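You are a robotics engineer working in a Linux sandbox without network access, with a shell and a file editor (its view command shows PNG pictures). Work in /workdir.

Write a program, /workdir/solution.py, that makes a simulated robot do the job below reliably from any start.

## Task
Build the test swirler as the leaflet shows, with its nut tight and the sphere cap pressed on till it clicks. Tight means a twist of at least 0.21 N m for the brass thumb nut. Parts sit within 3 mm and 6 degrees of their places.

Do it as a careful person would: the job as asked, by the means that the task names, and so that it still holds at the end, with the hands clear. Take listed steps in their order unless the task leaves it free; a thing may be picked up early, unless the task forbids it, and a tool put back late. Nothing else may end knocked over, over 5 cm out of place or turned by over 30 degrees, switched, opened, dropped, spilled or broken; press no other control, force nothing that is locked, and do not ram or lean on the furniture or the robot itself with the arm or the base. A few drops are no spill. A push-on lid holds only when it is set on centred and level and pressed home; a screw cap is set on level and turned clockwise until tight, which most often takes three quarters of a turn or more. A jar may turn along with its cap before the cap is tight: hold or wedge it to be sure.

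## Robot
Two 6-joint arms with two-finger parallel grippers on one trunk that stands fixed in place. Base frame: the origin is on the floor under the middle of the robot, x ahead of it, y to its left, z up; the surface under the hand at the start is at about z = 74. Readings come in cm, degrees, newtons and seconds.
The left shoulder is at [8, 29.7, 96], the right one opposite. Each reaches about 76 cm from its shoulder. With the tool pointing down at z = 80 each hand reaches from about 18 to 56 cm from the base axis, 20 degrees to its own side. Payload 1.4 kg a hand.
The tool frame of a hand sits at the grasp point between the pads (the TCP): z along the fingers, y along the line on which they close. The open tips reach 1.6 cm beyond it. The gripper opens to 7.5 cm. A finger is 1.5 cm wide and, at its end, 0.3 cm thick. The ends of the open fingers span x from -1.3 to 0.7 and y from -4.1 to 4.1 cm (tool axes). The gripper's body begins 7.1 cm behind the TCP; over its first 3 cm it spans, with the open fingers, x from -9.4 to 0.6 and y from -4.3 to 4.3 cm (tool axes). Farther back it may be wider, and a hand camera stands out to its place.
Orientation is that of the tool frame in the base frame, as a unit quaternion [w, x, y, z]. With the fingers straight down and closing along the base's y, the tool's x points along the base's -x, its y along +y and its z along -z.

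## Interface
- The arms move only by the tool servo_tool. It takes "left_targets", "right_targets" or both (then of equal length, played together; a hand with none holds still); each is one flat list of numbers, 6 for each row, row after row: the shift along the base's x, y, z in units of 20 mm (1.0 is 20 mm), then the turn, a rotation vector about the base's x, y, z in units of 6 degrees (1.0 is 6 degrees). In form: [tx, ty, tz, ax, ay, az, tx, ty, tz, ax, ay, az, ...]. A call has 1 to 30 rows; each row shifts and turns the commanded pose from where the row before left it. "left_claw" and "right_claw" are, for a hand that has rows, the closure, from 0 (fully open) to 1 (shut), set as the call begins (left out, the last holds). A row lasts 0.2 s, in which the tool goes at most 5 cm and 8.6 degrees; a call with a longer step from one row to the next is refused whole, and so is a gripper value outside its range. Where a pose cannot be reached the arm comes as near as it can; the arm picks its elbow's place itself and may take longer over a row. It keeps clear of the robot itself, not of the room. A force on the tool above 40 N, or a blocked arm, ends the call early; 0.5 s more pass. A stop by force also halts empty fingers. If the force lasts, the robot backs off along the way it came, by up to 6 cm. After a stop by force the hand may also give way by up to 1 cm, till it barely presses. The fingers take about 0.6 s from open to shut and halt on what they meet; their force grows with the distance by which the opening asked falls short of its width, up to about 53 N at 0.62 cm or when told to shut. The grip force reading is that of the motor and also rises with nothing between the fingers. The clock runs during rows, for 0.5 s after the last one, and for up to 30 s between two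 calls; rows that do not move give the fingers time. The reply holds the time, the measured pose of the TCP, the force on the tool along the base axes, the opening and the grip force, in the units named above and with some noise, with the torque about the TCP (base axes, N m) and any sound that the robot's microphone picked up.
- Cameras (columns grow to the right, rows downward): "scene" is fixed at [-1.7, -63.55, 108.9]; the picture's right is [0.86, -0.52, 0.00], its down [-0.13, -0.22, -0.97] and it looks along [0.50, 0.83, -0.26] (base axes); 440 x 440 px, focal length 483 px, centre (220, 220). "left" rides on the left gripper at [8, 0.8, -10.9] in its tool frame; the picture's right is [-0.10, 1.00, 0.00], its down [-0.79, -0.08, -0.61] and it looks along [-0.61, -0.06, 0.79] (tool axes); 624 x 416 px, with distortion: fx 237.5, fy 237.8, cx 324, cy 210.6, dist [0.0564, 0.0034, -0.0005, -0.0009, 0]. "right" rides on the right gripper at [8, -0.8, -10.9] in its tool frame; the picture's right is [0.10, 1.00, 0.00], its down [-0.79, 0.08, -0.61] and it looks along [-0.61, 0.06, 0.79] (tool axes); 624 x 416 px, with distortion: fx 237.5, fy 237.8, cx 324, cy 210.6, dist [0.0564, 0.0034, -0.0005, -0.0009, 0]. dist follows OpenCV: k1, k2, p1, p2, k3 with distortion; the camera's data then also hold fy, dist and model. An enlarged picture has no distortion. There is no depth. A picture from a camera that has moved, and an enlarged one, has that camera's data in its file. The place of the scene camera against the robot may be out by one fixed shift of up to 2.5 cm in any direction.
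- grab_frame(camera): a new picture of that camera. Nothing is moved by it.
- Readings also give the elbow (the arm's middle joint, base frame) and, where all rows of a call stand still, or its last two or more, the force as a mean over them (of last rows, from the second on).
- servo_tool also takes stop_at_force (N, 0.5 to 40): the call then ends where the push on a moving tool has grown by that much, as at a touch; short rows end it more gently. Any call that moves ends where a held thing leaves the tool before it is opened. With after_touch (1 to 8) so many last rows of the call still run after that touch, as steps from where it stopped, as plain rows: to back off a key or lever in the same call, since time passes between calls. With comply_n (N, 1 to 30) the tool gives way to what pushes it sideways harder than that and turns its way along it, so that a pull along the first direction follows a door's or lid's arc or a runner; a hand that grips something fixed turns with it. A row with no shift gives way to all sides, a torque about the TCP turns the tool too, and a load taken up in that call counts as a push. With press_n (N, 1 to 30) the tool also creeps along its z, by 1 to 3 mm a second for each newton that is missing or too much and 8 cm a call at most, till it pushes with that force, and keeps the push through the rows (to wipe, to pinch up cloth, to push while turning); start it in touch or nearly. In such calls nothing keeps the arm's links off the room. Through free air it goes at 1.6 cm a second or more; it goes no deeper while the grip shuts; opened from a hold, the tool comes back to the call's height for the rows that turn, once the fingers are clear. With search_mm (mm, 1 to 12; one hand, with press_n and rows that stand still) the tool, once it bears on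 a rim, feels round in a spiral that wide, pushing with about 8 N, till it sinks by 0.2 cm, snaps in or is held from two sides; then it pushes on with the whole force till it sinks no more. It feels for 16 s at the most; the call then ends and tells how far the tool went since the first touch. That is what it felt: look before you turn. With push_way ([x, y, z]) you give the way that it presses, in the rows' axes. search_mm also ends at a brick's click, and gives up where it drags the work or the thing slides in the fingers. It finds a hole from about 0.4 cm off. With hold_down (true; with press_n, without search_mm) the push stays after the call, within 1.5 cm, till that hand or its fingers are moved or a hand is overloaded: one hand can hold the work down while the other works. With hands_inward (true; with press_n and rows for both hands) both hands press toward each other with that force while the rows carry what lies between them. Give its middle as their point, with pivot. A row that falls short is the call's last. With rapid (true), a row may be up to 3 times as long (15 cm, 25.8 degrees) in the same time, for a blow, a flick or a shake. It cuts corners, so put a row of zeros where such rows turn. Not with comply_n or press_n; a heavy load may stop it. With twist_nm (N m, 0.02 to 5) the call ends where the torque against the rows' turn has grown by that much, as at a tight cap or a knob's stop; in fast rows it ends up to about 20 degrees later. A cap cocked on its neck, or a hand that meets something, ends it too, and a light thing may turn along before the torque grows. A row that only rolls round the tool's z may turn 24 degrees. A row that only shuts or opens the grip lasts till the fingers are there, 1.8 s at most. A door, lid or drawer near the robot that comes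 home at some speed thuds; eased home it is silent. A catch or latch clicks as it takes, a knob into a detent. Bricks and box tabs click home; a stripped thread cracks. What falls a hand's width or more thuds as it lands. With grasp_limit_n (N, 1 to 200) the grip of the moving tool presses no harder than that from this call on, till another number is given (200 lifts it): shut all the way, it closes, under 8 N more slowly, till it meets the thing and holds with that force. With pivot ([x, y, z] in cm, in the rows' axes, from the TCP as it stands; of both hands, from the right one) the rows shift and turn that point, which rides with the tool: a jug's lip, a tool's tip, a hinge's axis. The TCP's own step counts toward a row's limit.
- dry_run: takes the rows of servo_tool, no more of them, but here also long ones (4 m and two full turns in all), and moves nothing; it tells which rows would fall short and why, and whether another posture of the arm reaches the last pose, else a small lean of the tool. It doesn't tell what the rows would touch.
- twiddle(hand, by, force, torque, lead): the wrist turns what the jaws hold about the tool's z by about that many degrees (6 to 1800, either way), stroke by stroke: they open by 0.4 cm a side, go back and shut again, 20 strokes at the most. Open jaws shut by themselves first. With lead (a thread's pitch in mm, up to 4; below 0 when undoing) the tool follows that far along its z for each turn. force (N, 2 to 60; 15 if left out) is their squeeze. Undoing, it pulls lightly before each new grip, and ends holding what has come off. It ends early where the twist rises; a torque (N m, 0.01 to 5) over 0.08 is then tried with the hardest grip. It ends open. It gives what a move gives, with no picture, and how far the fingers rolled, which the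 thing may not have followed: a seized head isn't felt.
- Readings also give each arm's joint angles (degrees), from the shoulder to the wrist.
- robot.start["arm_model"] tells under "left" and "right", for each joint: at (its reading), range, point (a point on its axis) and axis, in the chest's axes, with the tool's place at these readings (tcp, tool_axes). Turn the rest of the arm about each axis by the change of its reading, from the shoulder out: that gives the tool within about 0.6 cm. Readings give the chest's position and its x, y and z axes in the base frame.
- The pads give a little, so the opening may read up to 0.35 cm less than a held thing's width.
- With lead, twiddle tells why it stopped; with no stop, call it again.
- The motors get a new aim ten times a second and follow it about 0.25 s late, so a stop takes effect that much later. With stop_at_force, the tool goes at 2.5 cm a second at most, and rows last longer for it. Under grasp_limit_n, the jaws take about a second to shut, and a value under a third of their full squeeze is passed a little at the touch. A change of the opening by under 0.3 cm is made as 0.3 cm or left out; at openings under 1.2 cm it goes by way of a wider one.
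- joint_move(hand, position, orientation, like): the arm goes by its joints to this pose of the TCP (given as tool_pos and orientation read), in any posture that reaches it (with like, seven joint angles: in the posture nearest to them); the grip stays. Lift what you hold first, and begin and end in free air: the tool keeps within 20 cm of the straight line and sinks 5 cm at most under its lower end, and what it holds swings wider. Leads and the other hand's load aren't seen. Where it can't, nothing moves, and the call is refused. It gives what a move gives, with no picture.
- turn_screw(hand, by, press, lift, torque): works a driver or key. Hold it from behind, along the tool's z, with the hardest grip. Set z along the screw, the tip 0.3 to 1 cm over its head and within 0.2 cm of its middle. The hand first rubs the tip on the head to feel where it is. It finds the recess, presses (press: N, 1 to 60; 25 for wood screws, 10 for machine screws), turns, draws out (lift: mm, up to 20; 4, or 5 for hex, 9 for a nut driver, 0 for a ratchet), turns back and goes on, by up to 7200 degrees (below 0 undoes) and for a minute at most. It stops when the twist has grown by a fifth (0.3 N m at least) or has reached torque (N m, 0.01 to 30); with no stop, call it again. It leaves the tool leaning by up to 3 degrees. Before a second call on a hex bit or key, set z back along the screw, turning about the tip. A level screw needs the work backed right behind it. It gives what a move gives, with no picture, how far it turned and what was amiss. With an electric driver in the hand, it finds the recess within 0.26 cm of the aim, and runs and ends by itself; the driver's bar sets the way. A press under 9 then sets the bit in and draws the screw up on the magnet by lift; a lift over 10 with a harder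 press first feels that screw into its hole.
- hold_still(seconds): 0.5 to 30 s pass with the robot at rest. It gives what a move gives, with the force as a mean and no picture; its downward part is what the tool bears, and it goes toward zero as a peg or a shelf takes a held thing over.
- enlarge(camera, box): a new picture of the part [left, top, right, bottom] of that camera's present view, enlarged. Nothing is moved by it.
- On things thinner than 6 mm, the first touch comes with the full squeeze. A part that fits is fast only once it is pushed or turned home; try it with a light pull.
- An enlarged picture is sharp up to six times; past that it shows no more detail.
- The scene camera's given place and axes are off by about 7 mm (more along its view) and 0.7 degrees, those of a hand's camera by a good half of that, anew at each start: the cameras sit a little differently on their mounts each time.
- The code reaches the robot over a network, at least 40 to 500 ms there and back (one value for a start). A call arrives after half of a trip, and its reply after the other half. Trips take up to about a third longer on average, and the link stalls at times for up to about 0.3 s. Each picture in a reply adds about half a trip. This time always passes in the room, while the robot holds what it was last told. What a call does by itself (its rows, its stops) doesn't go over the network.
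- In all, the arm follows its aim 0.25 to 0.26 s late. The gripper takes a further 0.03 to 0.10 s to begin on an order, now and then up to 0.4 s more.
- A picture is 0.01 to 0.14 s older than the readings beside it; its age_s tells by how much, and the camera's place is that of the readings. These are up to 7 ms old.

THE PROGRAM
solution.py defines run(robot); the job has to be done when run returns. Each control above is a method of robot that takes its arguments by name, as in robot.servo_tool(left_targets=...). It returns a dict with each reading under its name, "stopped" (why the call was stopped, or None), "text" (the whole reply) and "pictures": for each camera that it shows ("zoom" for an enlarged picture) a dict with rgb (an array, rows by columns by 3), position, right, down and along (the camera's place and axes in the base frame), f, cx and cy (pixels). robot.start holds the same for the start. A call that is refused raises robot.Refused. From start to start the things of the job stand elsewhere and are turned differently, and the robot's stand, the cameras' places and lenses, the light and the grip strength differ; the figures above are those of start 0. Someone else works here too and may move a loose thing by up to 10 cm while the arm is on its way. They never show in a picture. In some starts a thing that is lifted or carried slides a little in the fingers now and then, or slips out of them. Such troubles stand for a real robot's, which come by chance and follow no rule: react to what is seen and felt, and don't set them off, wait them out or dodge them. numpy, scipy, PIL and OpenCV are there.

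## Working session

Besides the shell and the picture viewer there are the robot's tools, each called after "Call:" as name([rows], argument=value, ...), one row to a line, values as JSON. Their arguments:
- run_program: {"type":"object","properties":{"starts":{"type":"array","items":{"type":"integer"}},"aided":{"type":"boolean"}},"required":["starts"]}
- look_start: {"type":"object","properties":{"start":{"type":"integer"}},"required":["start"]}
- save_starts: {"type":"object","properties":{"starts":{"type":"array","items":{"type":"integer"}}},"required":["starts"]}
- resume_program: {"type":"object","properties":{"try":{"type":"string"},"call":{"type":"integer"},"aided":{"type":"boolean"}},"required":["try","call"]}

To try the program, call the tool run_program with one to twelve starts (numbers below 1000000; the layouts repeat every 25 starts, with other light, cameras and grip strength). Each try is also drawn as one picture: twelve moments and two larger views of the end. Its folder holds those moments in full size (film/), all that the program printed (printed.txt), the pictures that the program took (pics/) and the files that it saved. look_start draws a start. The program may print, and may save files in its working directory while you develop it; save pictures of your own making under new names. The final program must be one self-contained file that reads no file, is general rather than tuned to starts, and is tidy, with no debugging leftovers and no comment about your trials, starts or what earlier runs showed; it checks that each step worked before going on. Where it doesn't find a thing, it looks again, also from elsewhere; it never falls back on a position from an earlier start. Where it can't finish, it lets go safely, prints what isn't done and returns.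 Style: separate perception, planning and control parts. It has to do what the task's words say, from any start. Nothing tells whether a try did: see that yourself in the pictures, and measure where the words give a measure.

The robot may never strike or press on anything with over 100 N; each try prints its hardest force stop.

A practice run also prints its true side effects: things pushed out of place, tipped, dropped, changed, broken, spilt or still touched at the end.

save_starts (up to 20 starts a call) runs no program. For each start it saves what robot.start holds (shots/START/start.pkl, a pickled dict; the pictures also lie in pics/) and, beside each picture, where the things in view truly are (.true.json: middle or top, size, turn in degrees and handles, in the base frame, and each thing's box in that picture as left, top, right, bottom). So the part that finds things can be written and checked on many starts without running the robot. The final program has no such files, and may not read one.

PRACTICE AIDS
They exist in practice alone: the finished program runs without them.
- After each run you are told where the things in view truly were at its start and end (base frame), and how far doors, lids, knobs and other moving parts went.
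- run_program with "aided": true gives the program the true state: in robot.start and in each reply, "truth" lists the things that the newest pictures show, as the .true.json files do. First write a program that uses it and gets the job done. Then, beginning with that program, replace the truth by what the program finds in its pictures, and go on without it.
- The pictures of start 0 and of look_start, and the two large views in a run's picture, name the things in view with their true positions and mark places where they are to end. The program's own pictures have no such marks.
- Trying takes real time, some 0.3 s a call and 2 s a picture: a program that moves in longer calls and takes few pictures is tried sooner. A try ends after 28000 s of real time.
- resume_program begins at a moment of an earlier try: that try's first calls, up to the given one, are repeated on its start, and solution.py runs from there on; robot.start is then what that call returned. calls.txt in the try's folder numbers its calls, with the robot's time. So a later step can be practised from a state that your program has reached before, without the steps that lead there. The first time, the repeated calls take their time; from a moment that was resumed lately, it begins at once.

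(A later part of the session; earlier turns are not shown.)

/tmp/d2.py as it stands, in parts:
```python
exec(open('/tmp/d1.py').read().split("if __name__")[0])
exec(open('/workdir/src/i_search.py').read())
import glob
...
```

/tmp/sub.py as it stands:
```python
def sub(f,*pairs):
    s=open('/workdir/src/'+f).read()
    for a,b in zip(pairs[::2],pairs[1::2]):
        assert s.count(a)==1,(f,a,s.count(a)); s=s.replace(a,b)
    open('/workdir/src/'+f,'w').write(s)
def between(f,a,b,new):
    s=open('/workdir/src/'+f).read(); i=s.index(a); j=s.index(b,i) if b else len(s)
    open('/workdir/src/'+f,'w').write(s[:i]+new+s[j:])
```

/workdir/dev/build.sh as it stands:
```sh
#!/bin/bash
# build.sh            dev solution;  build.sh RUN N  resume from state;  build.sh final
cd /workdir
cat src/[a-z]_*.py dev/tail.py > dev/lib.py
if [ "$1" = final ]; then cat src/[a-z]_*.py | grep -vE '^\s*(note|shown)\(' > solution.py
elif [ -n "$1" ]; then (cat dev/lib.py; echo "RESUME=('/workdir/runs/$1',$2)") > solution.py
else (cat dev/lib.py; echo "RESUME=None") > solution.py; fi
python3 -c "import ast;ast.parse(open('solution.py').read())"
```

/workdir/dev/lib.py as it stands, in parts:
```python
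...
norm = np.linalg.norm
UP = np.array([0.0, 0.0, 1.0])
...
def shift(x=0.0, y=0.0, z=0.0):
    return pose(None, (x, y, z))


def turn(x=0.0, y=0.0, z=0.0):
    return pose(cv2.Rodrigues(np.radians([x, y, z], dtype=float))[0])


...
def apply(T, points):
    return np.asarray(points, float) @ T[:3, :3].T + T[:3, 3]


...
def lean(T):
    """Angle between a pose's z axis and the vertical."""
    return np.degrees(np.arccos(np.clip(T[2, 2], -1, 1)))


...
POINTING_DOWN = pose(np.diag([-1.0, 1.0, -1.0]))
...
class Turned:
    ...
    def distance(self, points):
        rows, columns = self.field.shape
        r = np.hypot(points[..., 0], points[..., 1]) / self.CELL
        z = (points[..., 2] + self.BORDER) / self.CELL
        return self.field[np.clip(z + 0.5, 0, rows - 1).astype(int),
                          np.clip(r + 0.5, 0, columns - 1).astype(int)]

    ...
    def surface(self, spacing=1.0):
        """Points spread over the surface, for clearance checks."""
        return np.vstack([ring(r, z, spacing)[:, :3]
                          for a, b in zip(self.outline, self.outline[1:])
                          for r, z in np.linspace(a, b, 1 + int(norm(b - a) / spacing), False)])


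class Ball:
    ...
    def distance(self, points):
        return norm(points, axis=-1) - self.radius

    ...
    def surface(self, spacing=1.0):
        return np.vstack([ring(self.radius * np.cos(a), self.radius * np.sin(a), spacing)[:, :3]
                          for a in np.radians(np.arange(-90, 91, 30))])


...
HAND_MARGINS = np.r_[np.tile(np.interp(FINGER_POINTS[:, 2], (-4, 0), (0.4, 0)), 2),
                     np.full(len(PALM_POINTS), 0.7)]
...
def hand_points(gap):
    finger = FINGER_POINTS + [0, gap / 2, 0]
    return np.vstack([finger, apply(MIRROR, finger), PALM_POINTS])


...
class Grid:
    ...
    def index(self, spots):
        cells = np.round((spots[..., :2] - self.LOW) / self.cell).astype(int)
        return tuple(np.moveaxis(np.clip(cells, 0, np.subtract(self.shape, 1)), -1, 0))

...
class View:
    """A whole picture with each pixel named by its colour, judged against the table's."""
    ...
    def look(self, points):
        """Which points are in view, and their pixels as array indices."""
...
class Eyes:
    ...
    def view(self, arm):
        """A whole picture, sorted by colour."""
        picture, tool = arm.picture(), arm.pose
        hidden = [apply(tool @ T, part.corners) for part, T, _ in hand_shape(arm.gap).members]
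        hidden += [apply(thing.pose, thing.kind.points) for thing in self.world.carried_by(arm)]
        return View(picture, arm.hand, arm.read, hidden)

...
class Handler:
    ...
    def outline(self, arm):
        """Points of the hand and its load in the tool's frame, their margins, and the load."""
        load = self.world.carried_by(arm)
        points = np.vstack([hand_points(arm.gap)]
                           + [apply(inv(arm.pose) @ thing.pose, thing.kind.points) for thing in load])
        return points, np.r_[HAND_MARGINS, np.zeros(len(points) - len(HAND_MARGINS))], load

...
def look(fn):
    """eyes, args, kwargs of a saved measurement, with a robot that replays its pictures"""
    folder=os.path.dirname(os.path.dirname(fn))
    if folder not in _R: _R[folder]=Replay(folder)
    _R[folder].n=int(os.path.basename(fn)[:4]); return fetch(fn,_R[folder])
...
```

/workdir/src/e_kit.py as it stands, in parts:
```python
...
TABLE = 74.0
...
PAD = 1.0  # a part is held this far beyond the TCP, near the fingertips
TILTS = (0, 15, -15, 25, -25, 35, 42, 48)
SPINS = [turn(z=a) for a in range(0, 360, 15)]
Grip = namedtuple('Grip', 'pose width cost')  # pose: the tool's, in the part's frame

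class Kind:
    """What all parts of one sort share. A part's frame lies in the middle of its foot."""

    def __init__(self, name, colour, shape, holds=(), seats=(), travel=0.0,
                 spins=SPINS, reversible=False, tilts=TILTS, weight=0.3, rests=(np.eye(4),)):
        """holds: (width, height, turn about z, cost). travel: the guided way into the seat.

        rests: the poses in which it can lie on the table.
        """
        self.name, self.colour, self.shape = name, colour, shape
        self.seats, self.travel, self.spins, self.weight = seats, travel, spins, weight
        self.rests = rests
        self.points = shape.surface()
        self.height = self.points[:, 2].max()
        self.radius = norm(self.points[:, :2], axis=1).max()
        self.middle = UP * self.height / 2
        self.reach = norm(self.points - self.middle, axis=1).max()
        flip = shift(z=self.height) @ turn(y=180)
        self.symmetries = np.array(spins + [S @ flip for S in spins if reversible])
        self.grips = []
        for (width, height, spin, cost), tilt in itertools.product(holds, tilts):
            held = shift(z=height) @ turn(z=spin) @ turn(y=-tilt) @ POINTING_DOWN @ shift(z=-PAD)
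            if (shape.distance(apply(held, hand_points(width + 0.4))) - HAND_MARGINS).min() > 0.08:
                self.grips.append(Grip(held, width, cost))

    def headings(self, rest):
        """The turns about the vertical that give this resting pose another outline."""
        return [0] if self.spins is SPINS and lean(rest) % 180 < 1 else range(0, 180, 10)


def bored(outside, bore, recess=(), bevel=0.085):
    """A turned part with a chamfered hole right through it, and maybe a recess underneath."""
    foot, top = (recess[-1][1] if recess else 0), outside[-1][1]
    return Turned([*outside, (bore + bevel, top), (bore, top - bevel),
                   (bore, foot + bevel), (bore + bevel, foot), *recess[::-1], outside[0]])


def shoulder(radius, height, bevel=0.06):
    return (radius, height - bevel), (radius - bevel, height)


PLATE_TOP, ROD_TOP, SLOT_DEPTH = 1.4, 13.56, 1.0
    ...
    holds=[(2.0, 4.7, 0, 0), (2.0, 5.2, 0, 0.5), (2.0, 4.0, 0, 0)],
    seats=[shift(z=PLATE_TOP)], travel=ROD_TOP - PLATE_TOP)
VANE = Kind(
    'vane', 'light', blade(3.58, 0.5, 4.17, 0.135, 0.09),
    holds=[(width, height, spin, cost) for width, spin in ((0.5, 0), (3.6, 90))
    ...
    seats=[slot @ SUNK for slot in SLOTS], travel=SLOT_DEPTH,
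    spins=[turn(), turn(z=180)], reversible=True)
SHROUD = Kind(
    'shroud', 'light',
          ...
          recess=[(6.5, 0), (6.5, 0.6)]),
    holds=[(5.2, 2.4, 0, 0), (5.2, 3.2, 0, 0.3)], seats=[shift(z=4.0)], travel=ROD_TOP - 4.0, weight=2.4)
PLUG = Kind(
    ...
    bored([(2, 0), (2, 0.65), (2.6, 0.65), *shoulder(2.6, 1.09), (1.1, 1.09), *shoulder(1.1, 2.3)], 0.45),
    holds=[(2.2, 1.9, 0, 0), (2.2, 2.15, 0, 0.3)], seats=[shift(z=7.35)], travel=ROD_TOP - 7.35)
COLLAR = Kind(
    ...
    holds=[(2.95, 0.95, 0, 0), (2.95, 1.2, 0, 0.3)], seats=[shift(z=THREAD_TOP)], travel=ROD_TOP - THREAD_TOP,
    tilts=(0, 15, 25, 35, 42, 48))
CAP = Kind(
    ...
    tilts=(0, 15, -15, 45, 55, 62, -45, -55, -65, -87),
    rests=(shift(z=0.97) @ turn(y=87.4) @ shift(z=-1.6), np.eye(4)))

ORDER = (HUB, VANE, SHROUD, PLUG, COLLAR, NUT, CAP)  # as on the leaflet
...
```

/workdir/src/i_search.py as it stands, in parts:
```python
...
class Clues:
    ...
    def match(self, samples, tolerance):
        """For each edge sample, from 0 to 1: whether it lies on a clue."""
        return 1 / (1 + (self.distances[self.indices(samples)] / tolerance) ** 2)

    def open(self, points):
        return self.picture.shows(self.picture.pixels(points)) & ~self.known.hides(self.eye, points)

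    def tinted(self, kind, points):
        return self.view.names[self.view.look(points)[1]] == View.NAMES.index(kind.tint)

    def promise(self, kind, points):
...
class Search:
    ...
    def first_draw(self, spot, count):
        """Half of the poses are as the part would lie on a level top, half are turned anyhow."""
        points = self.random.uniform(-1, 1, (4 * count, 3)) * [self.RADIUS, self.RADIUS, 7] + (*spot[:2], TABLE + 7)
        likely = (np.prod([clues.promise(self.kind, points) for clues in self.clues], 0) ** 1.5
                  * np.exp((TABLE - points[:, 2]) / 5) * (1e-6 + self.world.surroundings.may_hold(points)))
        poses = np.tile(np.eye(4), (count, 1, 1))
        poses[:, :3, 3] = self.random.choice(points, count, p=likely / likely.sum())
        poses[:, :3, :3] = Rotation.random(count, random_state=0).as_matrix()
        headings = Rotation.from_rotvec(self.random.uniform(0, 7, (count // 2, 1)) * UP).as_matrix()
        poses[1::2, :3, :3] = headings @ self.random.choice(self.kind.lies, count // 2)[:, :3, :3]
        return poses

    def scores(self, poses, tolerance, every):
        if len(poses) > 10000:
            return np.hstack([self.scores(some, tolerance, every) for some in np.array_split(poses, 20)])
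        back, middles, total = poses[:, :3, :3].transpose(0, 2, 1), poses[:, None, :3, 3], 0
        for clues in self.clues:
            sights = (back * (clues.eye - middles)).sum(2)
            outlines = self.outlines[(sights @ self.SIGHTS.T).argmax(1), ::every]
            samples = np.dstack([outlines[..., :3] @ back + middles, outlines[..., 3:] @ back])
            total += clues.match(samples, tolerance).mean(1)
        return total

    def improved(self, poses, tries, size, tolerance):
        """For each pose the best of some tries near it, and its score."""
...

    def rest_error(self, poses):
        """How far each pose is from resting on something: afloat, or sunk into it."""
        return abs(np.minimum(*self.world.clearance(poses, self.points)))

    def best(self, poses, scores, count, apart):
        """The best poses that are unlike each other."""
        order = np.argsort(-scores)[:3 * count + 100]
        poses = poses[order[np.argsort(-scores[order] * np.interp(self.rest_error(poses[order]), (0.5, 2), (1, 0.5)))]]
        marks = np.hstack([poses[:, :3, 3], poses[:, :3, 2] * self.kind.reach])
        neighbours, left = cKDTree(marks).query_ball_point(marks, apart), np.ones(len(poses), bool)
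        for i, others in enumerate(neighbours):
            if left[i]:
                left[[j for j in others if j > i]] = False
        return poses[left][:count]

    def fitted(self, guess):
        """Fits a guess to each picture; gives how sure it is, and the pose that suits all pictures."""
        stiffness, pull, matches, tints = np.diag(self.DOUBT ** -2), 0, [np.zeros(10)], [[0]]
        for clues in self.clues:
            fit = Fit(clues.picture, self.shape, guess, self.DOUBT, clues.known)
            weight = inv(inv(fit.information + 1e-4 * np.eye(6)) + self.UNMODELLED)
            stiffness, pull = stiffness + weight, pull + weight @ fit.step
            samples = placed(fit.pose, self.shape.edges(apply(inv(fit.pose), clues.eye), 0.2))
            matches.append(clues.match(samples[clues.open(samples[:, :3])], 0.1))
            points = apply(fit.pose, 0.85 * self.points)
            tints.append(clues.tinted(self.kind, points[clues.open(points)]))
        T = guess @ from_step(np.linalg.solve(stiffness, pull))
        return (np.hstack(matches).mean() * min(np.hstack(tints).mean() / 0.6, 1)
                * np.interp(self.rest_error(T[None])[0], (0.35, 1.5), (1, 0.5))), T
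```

View /tmp/a.png

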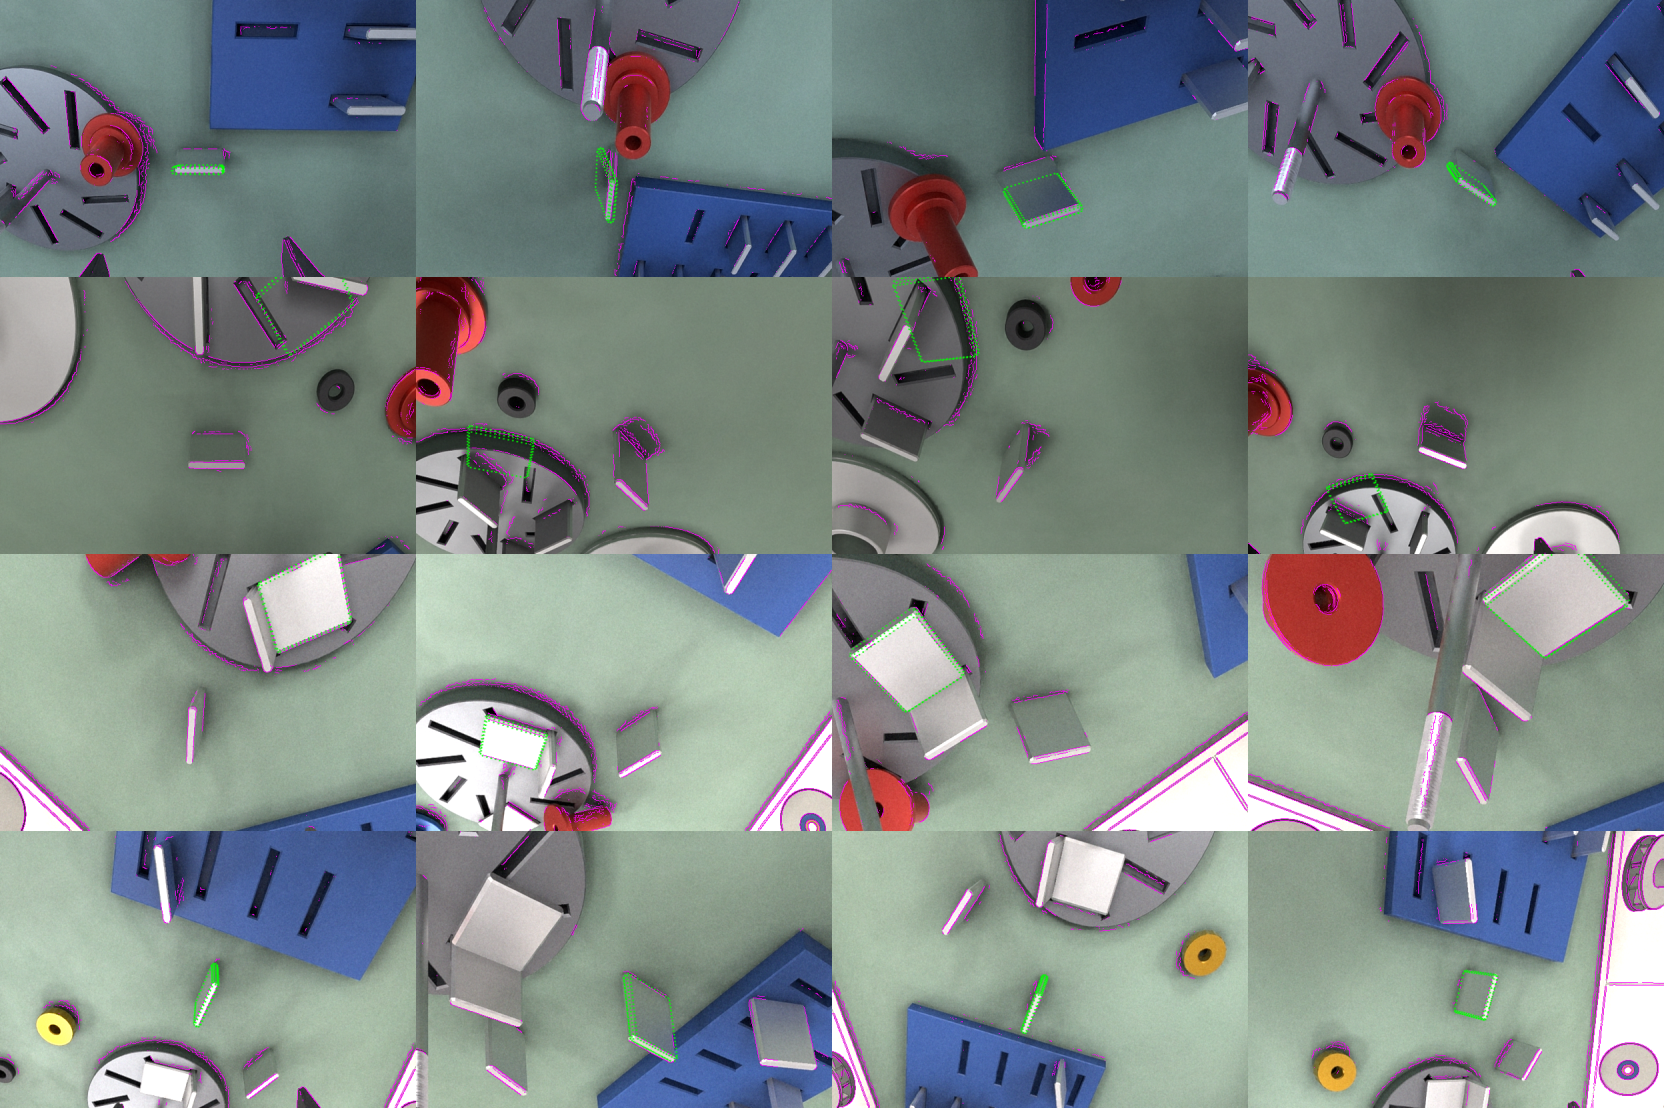

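```bash
cd /workdir; python3 - <<'E'
exec(open('/tmp/sub.py').read())
sub('i_search.py',
"""        return self.view.names[self.view.look(points)[1]] == View.NAMES.index(kind.tint)
""","""        return np.isin(self.view.names[self.view.look(points)[1]], [View.NAMES.index(name) for name in kind.tints])
""",
"""        return total

""","""        return total * np.interp(self.kind.off_balance(poses), (3, 12), (1.12, 1))

""",
"""        poses[1::2, :3, :3] = headings @ self.random.choice(self.kind.lies, count // 2)[:, :3, :3]
""","""        poses[1::2, :3, :3] = headings @ self.random.choice(np.array(self.kind.lies), count // 2)[:, :3, :3]
""",
"""        poses = poses[order[np.argsort(-scores[order] * np.interp(self.rest_error(poses[order]), (0.5, 2), (1, 0.5)))]]
""","""        poses = poses[order[np.argsort(-scores[order] * self.plausible(poses[order], 0.5))]]
""",
"""            matches.append(clues.match(samples[clues.open(samples[:, :3])], 0.1))
""","""            matches.append(np.where(clues.open(samples[:, :3]), clues.match(samples, 0.1), 0.35))
""",
"""        return (np.hstack(matches).mean() * min(np.hstack(tints).mean() / 0.6, 1)
                * np.interp(self.rest_error(T[None])[0], (0.35, 1.5), (1, 0.5))), T
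""","""        return np.hstack(matches).mean() * min(np.hstack(tints).mean() / 0.6, 1) * self.plausible(T[None], 0.35)[0], T
""",
"0, [np.zeros(10)], [[0]]","0, [], [[0]]")
between('i_search.py',"    def rest_error","    def best(",'''    def plausible(self, poses, slack):
        """Less than 1 for poses that float, lie inside something, or lean against nothing."""
        points = self.points @ poses[:, :3, :3].transpose(0, 2, 1) + poses[:, None, :3, 3]
        things, table = self.world.distance(points), points[..., 2].min(1) - TABLE
        unpropped = (self.kind.off_balance(poses) > 25 * slack) & (things.min(1) > slack)
        return (np.interp(abs(np.minimum(things.min(1).clip(0), table)), (slack, slack + 1), (1, 0.5))
                * np.interp((things < 0).mean(1), (0.35, 0.7), (1, 0.3)) * np.where(unpropped, 0.7, 1))

''')
between('e_kit.py',"class Kind:","def bored",'''class Kind:
    """What all parts of one sort share. A part's frame lies in the middle of its foot."""

    def __init__(self, name, colour, shape, holds=(), seats=(), travel=0.0,
                 spins=SPINS, reversible=False, tilts=TILTS, weight=0.3, lies=(0,)):
        """holds: (width, height, turn about z, cost). travel: the guided way into the seat.

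        lies: the turns, about y or about x and y, with which it can lie on a level top; the usual one first.
        """
        self.name, self.colour, self.shape = name, colour, shape
        self.tints = {'dark': ['grey'], 'black': ['grey'], 'light': ['grey'],
                      'shiny': ['grey', 'table', 'other']}.get(colour, [colour])
        self.seats, self.travel, self.spins, self.weight = seats, travel, spins, weight
        self.points = shape.surface()
        self.height = self.points[:, 2].max()
        self.radius = norm(self.points[:, :2], axis=1).max()
        self.middle = UP * self.height / 2
        self.reach = norm(self.points - self.middle, axis=1).max()
        flip = shift(z=self.height) @ turn(y=180)
        self.symmetries = np.array(spins + [S @ flip for S in spins if reversible])
        self.lies = [self.laid(turn(*np.r_[0, angles][-2:])) for angles in lies]
        self.ups = np.array([(T @ S @ turn(z=a))[2, :3] for T in self.lies for S in self.symmetries
                             for a in (range(0, 15, 3) if spins is SPINS and lean(T) % 180 else [0])])
        self.grips = []
        for (width, height, spin, cost), tilt in itertools.product(holds, tilts):
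            held = shift(z=height) @ turn(z=spin) @ turn(y=-tilt) @ POINTING_DOWN @ shift(z=-PAD)
            if (shape.distance(apply(held, hand_points(width + 0.4))) - HAND_MARGINS).min() > 0.08:
                self.grips.append(Grip(held, width, cost))

    def laid(self, T):
        """The pose turned like T that has the part's middle over the origin and its lowest point level with it."""
        return shift(*-apply(T, self.middle)[:2], -apply(T, self.shape.surface(0.3))[:, 2].min()) @ T

    def off_balance(self, poses):
        """Degrees from each pose to the nearest one in which the part can lie."""
        return np.degrees(np.arccos((poses[:, 2, :3] @ self.ups.T).max(1).clip(-1, 1)))

    def headings(self, rest):
        """The turns about the vertical that give this resting pose another outline."""
        return [0] if self.spins is SPINS and lean(rest) % 180 < 1 else range(0, 180, 10)


''')
sub('e_kit.py',"travel=ROD_TOP - PLATE_TOP)","travel=ROD_TOP - PLATE_TOP, lies=(0, 103.6, 180))",
"'vane', 'light'","'vane', 'shiny'","spins=[turn(), turn(z=180)], reversible=True)","spins=[turn(), turn(z=180)], reversible=True, lies=(0, (90, 0), 90))",
"travel=ROD_TOP - 4.0, weight=2.4)","travel=ROD_TOP - 4.0, weight=2.4,\n    lies=(0, 180))",
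"travel=ROD_TOP - 7.35)","travel=ROD_TOP - 7.35,\n    lies=(0, 141, 180))",
"    reversible=True)\nNUT","    reversible=True, lies=(0, 90))\nNUT",
"tilts=(0, 15, 25, 35, 42, 48))","tilts=(0, 15, 25, 35, 42, 48), lies=(0, 90, 180))",
"rests=(shift(z=0.97) @ turn(y=87.4) @ shift(z=-1.6), np.eye(4)))","lies=(87.4, 0))")
s=open('/tmp/d2.py').read()
import re
s=re.sub(r"VANE.lies=.*\n","",s); s=re.sub(r"for k in ORDER: k.lies=.*\n","",s)
open('/tmp/d2.py','w').write(s)
E
dev/build.sh; export OMP_NUM_THREADS=1 OPENBLAS_NUM_THREADS=1; python3 /tmp/d2.py '[0,2,5]' > /tmp/o1 2>&1 & python3 /tmp/d2.py '[4,6,8]' > /tmp/o2 2>&1; wait; cat /tmp/o1 /tmp/o2 | sed -E 's/ score//; s/\[ *[0-9]+\.[0-9]+ +-?[0-9]+\.[0-9]* +([0-9.]+) *\] lean/z\1/; s/ t [0-9. ]*$//; s/ mine//' | awk '$3=="vane" || $3=="cap" || $4<.6'
```

```text
0 1 vane 0.64 z75.27 97 | err 0.22 97
0 2 vane 0.77 z74.3 91 | err 0.13 90
0 3 vane 0.25 z76.35 2 | err 3.90 0 ('other', [62.8, 23.6, 74.2], '14')
0 4 vane 0.45 z77.61 180 | err 0.17 0
0 5 vane 0.63 z75.13 84 | err 0.50 97
0 6 vane 0.70 z74.7 91 | err 0.15 90
0 7 vane 0.78 z75.84 90 | err 0.27 90
0 8 shroud 0.48 z82.35 64 | err 0.14 64
0 12 cap 0.61 z75.04 87 | err 0.10 88
2 1 vane 0.57 z76.05 0 | err 0.27 0
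2 2 vane 0.54 z77.43 179 | err 0.22 0
2 3 vane 0.81 z74.95 72 | err 0.46 71 ('other', [40.1, 10.8, 77.5], '6')
2 4 vane 0.76 z75.61 90 | err 0.36 90
2 9 cap 0.10 z75.03 127 | err 26.25 88
5 0 vane 0.80 z75.73 90 | err 0.41 90
5 1 vane 0.59 z77.47 0 | err 0.21 0
5 2 vane 0.74 z77.69 180 | err 0.24 0
5 3 vane 0.63 z77.14 91 | err 0.38 90
5 4 vane 0.57 z77.19 90 | err 0.09 90
4 1 vane 0.57 z75.72 90 | err 0.16 90
4 2 vane 0.59 z75.83 90 | err 0.29 90
4 3 vane 0.62 z75.61 62 | err 13.98 0
4 4 vane 0.68 z77.65 180 | err 0.53 0
4 5 vane 0.44 z76.13 1 | err 0.36 0
4 6 vane 0.53 z77.62 180 | err 0.29 0
4 7 vane 0.59 z75.65 90 | err 0.64 90
4 8 vane 0.72 z75.79 90 | err 0.31 90
4 12 nut 0.56 z76.28 179 | err 0.18 180
6 1 vane 0.64 z76.17 179 | err 0.29 0
6 2 vane 0.74 z74.33 89 | err 0.36 90
6 3 vane 0.74 z74.89 102 | err 0.12 105 ('other', [44.6, 7.2, 74.2], '7')
6 5 plug 0.00 z79.77 144 | err 30.72 141
6 6 collar 0.59 z75.86 179 | err 0.31 180
8 1 vane 0.83 z74.24 90 | err 0.06 90
8 2 vane 0.65 z77.47 179 | err 0.33 0
8 3 vane 0.87 z74.45 90 | err 0.29 90 ('other', [47.4, 10.9, 76.5], '5')
8 4 vane 0.62 z76.59 0 | err 0.20 0
8 9 cap 0.19 z78.73 90 | err 80.66 88
```

```bash
cd /workdir; for k in hub shroud plug collar nut cap; do echo "-- $k"; dev/brief.sh runs/021_start* runs/022_start* runs/024_start* runs/025_start{3,9,10} | grep -E "^[0-9]+ $k\(.*>plate" | sed -E 's/^[0-9]+ [a-z]+\([^)]*\)//; s/\{[0-9]+ (HEARD|pressed|\*)[^}]*\}//g; s/>plate//; s/ c[0-9.]+ w[0-9.]+//; s/\{[0-9]+ !! TROUBLE/{/g' | cut -c1-150; done
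```

```text
-- hub
l l25/25  in0.2 h0.0 s(0.01 -0.01 0.04 0)
l l35/35  in0.1 h0.0 s(0.13 -0.05 -0.01 1)
l l35/35  slid(-0.03 -0.26 1) { the hub is not in the fingers} slid(0.08 0.45 -1) { the hub is not in the fingers} slid(-0.07 0.35 -2) { the hub is no
l l25/25  in0.0 h-0.0 s(0.01 0.02 0.05 0)
l l35/35  in0.2 h0.0 s(0.14 -0.02 -0.01 0)
l l25/25  in0.1 h0.1 s(-0.03 -0.00 0.04 0)
l l25/25  in0.2 h0.1 s(-0.01 -0.00 0.07 0)
l l25/25  in0.1 h0.1 s(-0.00 -0.01 0.05 0)
l l35/35  { the hub is not where it was}
l l25/25  in0.2 h0.1 s(-0.02 0.01 0.04 0)
l l25/25  in0.0 h0.1 s(0.00 -0.04 0.05 0)
l l25/25  in0.2 h0.0 s(0.01 -0.01 0.03 0)
l l25/25  in0.1 h0.1 s(-0.03 0.00 0.08 0)
l l25/25  in0.2 h0.1 s(0.01 -0.03 0.07 0)
l l25/25  in-0.0 h0.1 s(-0.01 0.03 0.05 0)
l l25/25  {131 STOP stopped in row 10 (left hand): the force on the tool changed by as much as was asked; the commanded p} in1.6 in0.2 h-0.0 s(0.03 0.
l l25/25   in0.4 h0.1 s(0.01 -0.04 0.05 0)
l l25/25   in0.3 h0.0 s(0.03 0.01 0.08 0)
l l25/25   in-0.0 h0.1 s(0.01 0.04 0.05 0)
-- shroud
l l25/25  { no free way for the left arm}
l l25/25  { no free way for the left arm}
l l25/25  { no free way for the left arm}
l l15/15  in0.3 h0.1 s(0.00 0.12 0.03 0)
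l l25/25  in0.1 h-0.0 s(0.11 0.11 0.04 0)
l l35/35  { the back plate is not where it was} { the left camera cannot be brought to bear}
l l25/25  in0.3 h-0.0 s(-0.01 0.05 0.05 0)
l l25/25  in0.3 h0.1 s(0.16 0.16 0.07 0)
l l42/42  { the back plate is not where it was} { the left camera cannot be brought to bear} { the left camera cannot be brought to bear} { the left c
l l25/25  in0.3 h-0.1 s(0.02 0.03 0.04 0)
l l25/25  in0.2 h0.4 s(0.24 -0.07 0.05 0)
l l25/25  in0.3 h0.1 s(-0.08 -0.01 0.32 0)
l l15/15  in0.1 h0.0 s(0.08 0.06 0.06 0)
l l25/25   h0.5  sNone
r l15/15  { the back plate is not where it was} { there is nowhere to leave the shroud} { there is nowhere to leave the shroud} { there is nowhere to 
l l35/35   h0.0  s(0.10 0.25 0.04 0)
-- plug
l l0/0  in0.4 h-0.0 s(-0.01 -0.04 0.01 0)
l l15/15  in-0.2 h-0.0 s(-0.04 -0.05 -0.00 0)
l l0/0  in0.3 h0.0 s(0.02 0.02 -0.01 0)
l l0/0  in1.4 in0.3 h0.1 s(0.03 -0.07 -0.01 0)
l l0/0  in0.2 h-0.0 s(0.02 0.01 -0.04 0)
l l0/0   {434 STOP stopped in row 7 (left hand): the held thing left the tool; the commanded pose is now the measured on} { the left arm was stopped o
r l0/0  in0.5 h0.6 in0.4 h0.6 in0.1 h0.6 in0.5 h0.5 in0.1 h0.5 in0.2 h0.5 { the neck plug does not go in}
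l l0/0  in0.0 h0.5 in0.2 h0.6 in0.3 h0.6 in1.4 in0.2 h0.6 in1.3 { the neck plug does not go in}
l l0/0  in0.3 h-0.0 s(-0.03 0.00 0.01 0)
l l0/0  { the back plate is not where it was}
l l0/0  { the back plate is not where it was}
l l0/0  { the back plate is not where it was}
l l0/0  { the back plate is not where it was}
l l0/0  { the back plate is not where it was}
l l0/0  { the back plate is not where it was}
l l0/0  { the back plate is not where it was}
l l0/0  { the back plate is not where it was}
l l0/0  { the back plate is not where it was}
l l0/0  { the back plate is not where it was}
l l0/0  { the back plate is not where it was}
l l0/0  { the neck plug is not where it was}
l l0/0  { the back plate is not where it was}
l l0/0   {713 STOP stopped in row 6 (left hand): the force on the tool changed by as much as was asked; the commanded po} h6.0  in1.1 in1.1 in1.1 in1.
l l0/0   {780 STOP stopped in row 6 (left hand): the force on the tool changed by as much as was asked; the commanded po} h6.0  in1.1 in1.1 in1.1 in1.
l l0/0   {848 STOP stopped in row 6 (left hand): the force on the tool changed by as much as was asked; the commanded po} h5.9  in1.1 in1.1 in1.1 in1.
l l0/0   {916 STOP stopped in row 6 (left hand): the force on the tool changed by as much as was asked; the commanded po} h5.9  in1.1 in1.1 in1.1 in1.
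l l0/0   {985 STOP stopped in row 6 (left hand): the force on the tool changed by as much as was asked; the commanded po} h6.0  in1.1 in1.1 in1.1 in1.
l l0/0   {1052 STOP stopped in row 6 (left hand): the force on the tool changed by as much as was asked; the commanded p} h6.0  in1.1 in1.1 in1.1 in1.
l l0/0   {1123 STOP stopped in row 6 (left hand): the force on the tool changed by as much as was asked; the commanded p} h6.0  in1.2 in1.1 in1.1 in1.
l l0/0   {1191 STOP stopped in row 6 (left hand): the force on the tool changed by as much as was asked; the commanded p} h5.8  in1.1 in1.1 in1.1 in1.
l l0/0   {1256 STOP stopped in row 6 (left hand): the force on the tool changed by as much as was asked; the commanded p} h6.0  in1.1 in1.1 in1.1 in1.
-- collar
l l0/0  in0.2 h-0.0 s(0.02 -0.01 0.09 1)
l l0/0  { no free way for the right arm}
l l0/0  { no free way for the right arm}
l l0/0  { no free way for the right arm}
l l0/0  { no free way for the right arm}
l l0/0  { no free way for the right arm}
l l0/0  { no free way for the right arm}
l l0/0  { no free way for the right arm}
l l0/0  { no free way for the right arm}
l l0/0  { no free way for the right arm}
l l0/0  in0.2 h0.1 s(0.03 -0.00 0.06 0)
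l l0/0  { the collar is not where it was}
l l0/0  in0.0 h-0.1 s(-0.01 -0.05 0.01 1)
l l0/0  in-0.3 h-0.1 s(-0.01 0.02 -0.07 1)
l l0/0  in-0.0 h-0.0 s(0.01 0.02 -0.01 0)
-- nut
l l0/0  in1.5 in0.0 h0.0 s(-0.04 0.10 0.14 0) s(-0.01 0.08 0.11 0) turned 2316 gain 0.33
l l0/0  in0.1 h0.0 s(-0.08 0.06 0.16 1) s(0.00 0.03 0.15 0) turned 2328 gain 0.34
l l0/0  in0.1 h0.0 s(-0.13 0.01 0.07 0) s(-0.04 0.08 0.13 0) turned 2304 gain 0.33
l l35/35  in1.4 in0.2 h-0.0 s(-0.09 0.03 0.01 0) s(-0.03 0.11 0.09 0) turned 2304 gain 0.35
l l35/35  {564 STOP stopped in row 8 (left hand): the force on the tool changed by as much as was asked; the commanded po} in1.3 {573 STOP stopped in 
-- cap
l l22/65  in0.3   s(0.03 -0.02 -0.00 0)
l l0/87  in1.1 in1.1 in1.3 in1.0 in1.1 in1.1 { the sphere cap does not go in}
l l0/87  in1.2 in1.1 in1.2 in0.8 in1.1 in1.1 { the sphere cap does not go in}
l l0/87  in1.2 in1.1 in1.3 in1.0 in1.1 in1.1 { the sphere cap does not go in}
l l0/87  in0.4  in1.1 in1.2 in0.9 in1.1 in1.1 { the sphere cap does not go in}
l l0/87  in0.2  in1.1 in1.2 in1.0 in1.1 in1.1 { the sphere cap does not go in}
l l0/87  in1.2 in1.1 in1.2 in1.0 in1.1 in1.1 { the sphere cap does not go in}
l l0/87  in0.6  in1.1 in0.5   s(0.01 0.03 0.02 1)
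l l0/87  in1.1 in1.0 in1.1 in0.9 in1.1 in0.4   s(0.04 -0.06 0.02 1)
l l22/65  in0.3   s(-0.01 0.00 0.03 1)
l l32/55  in1.1 in1.0 in0.9 in0.5   s(-0.10 -0.02 0.11 0)
```

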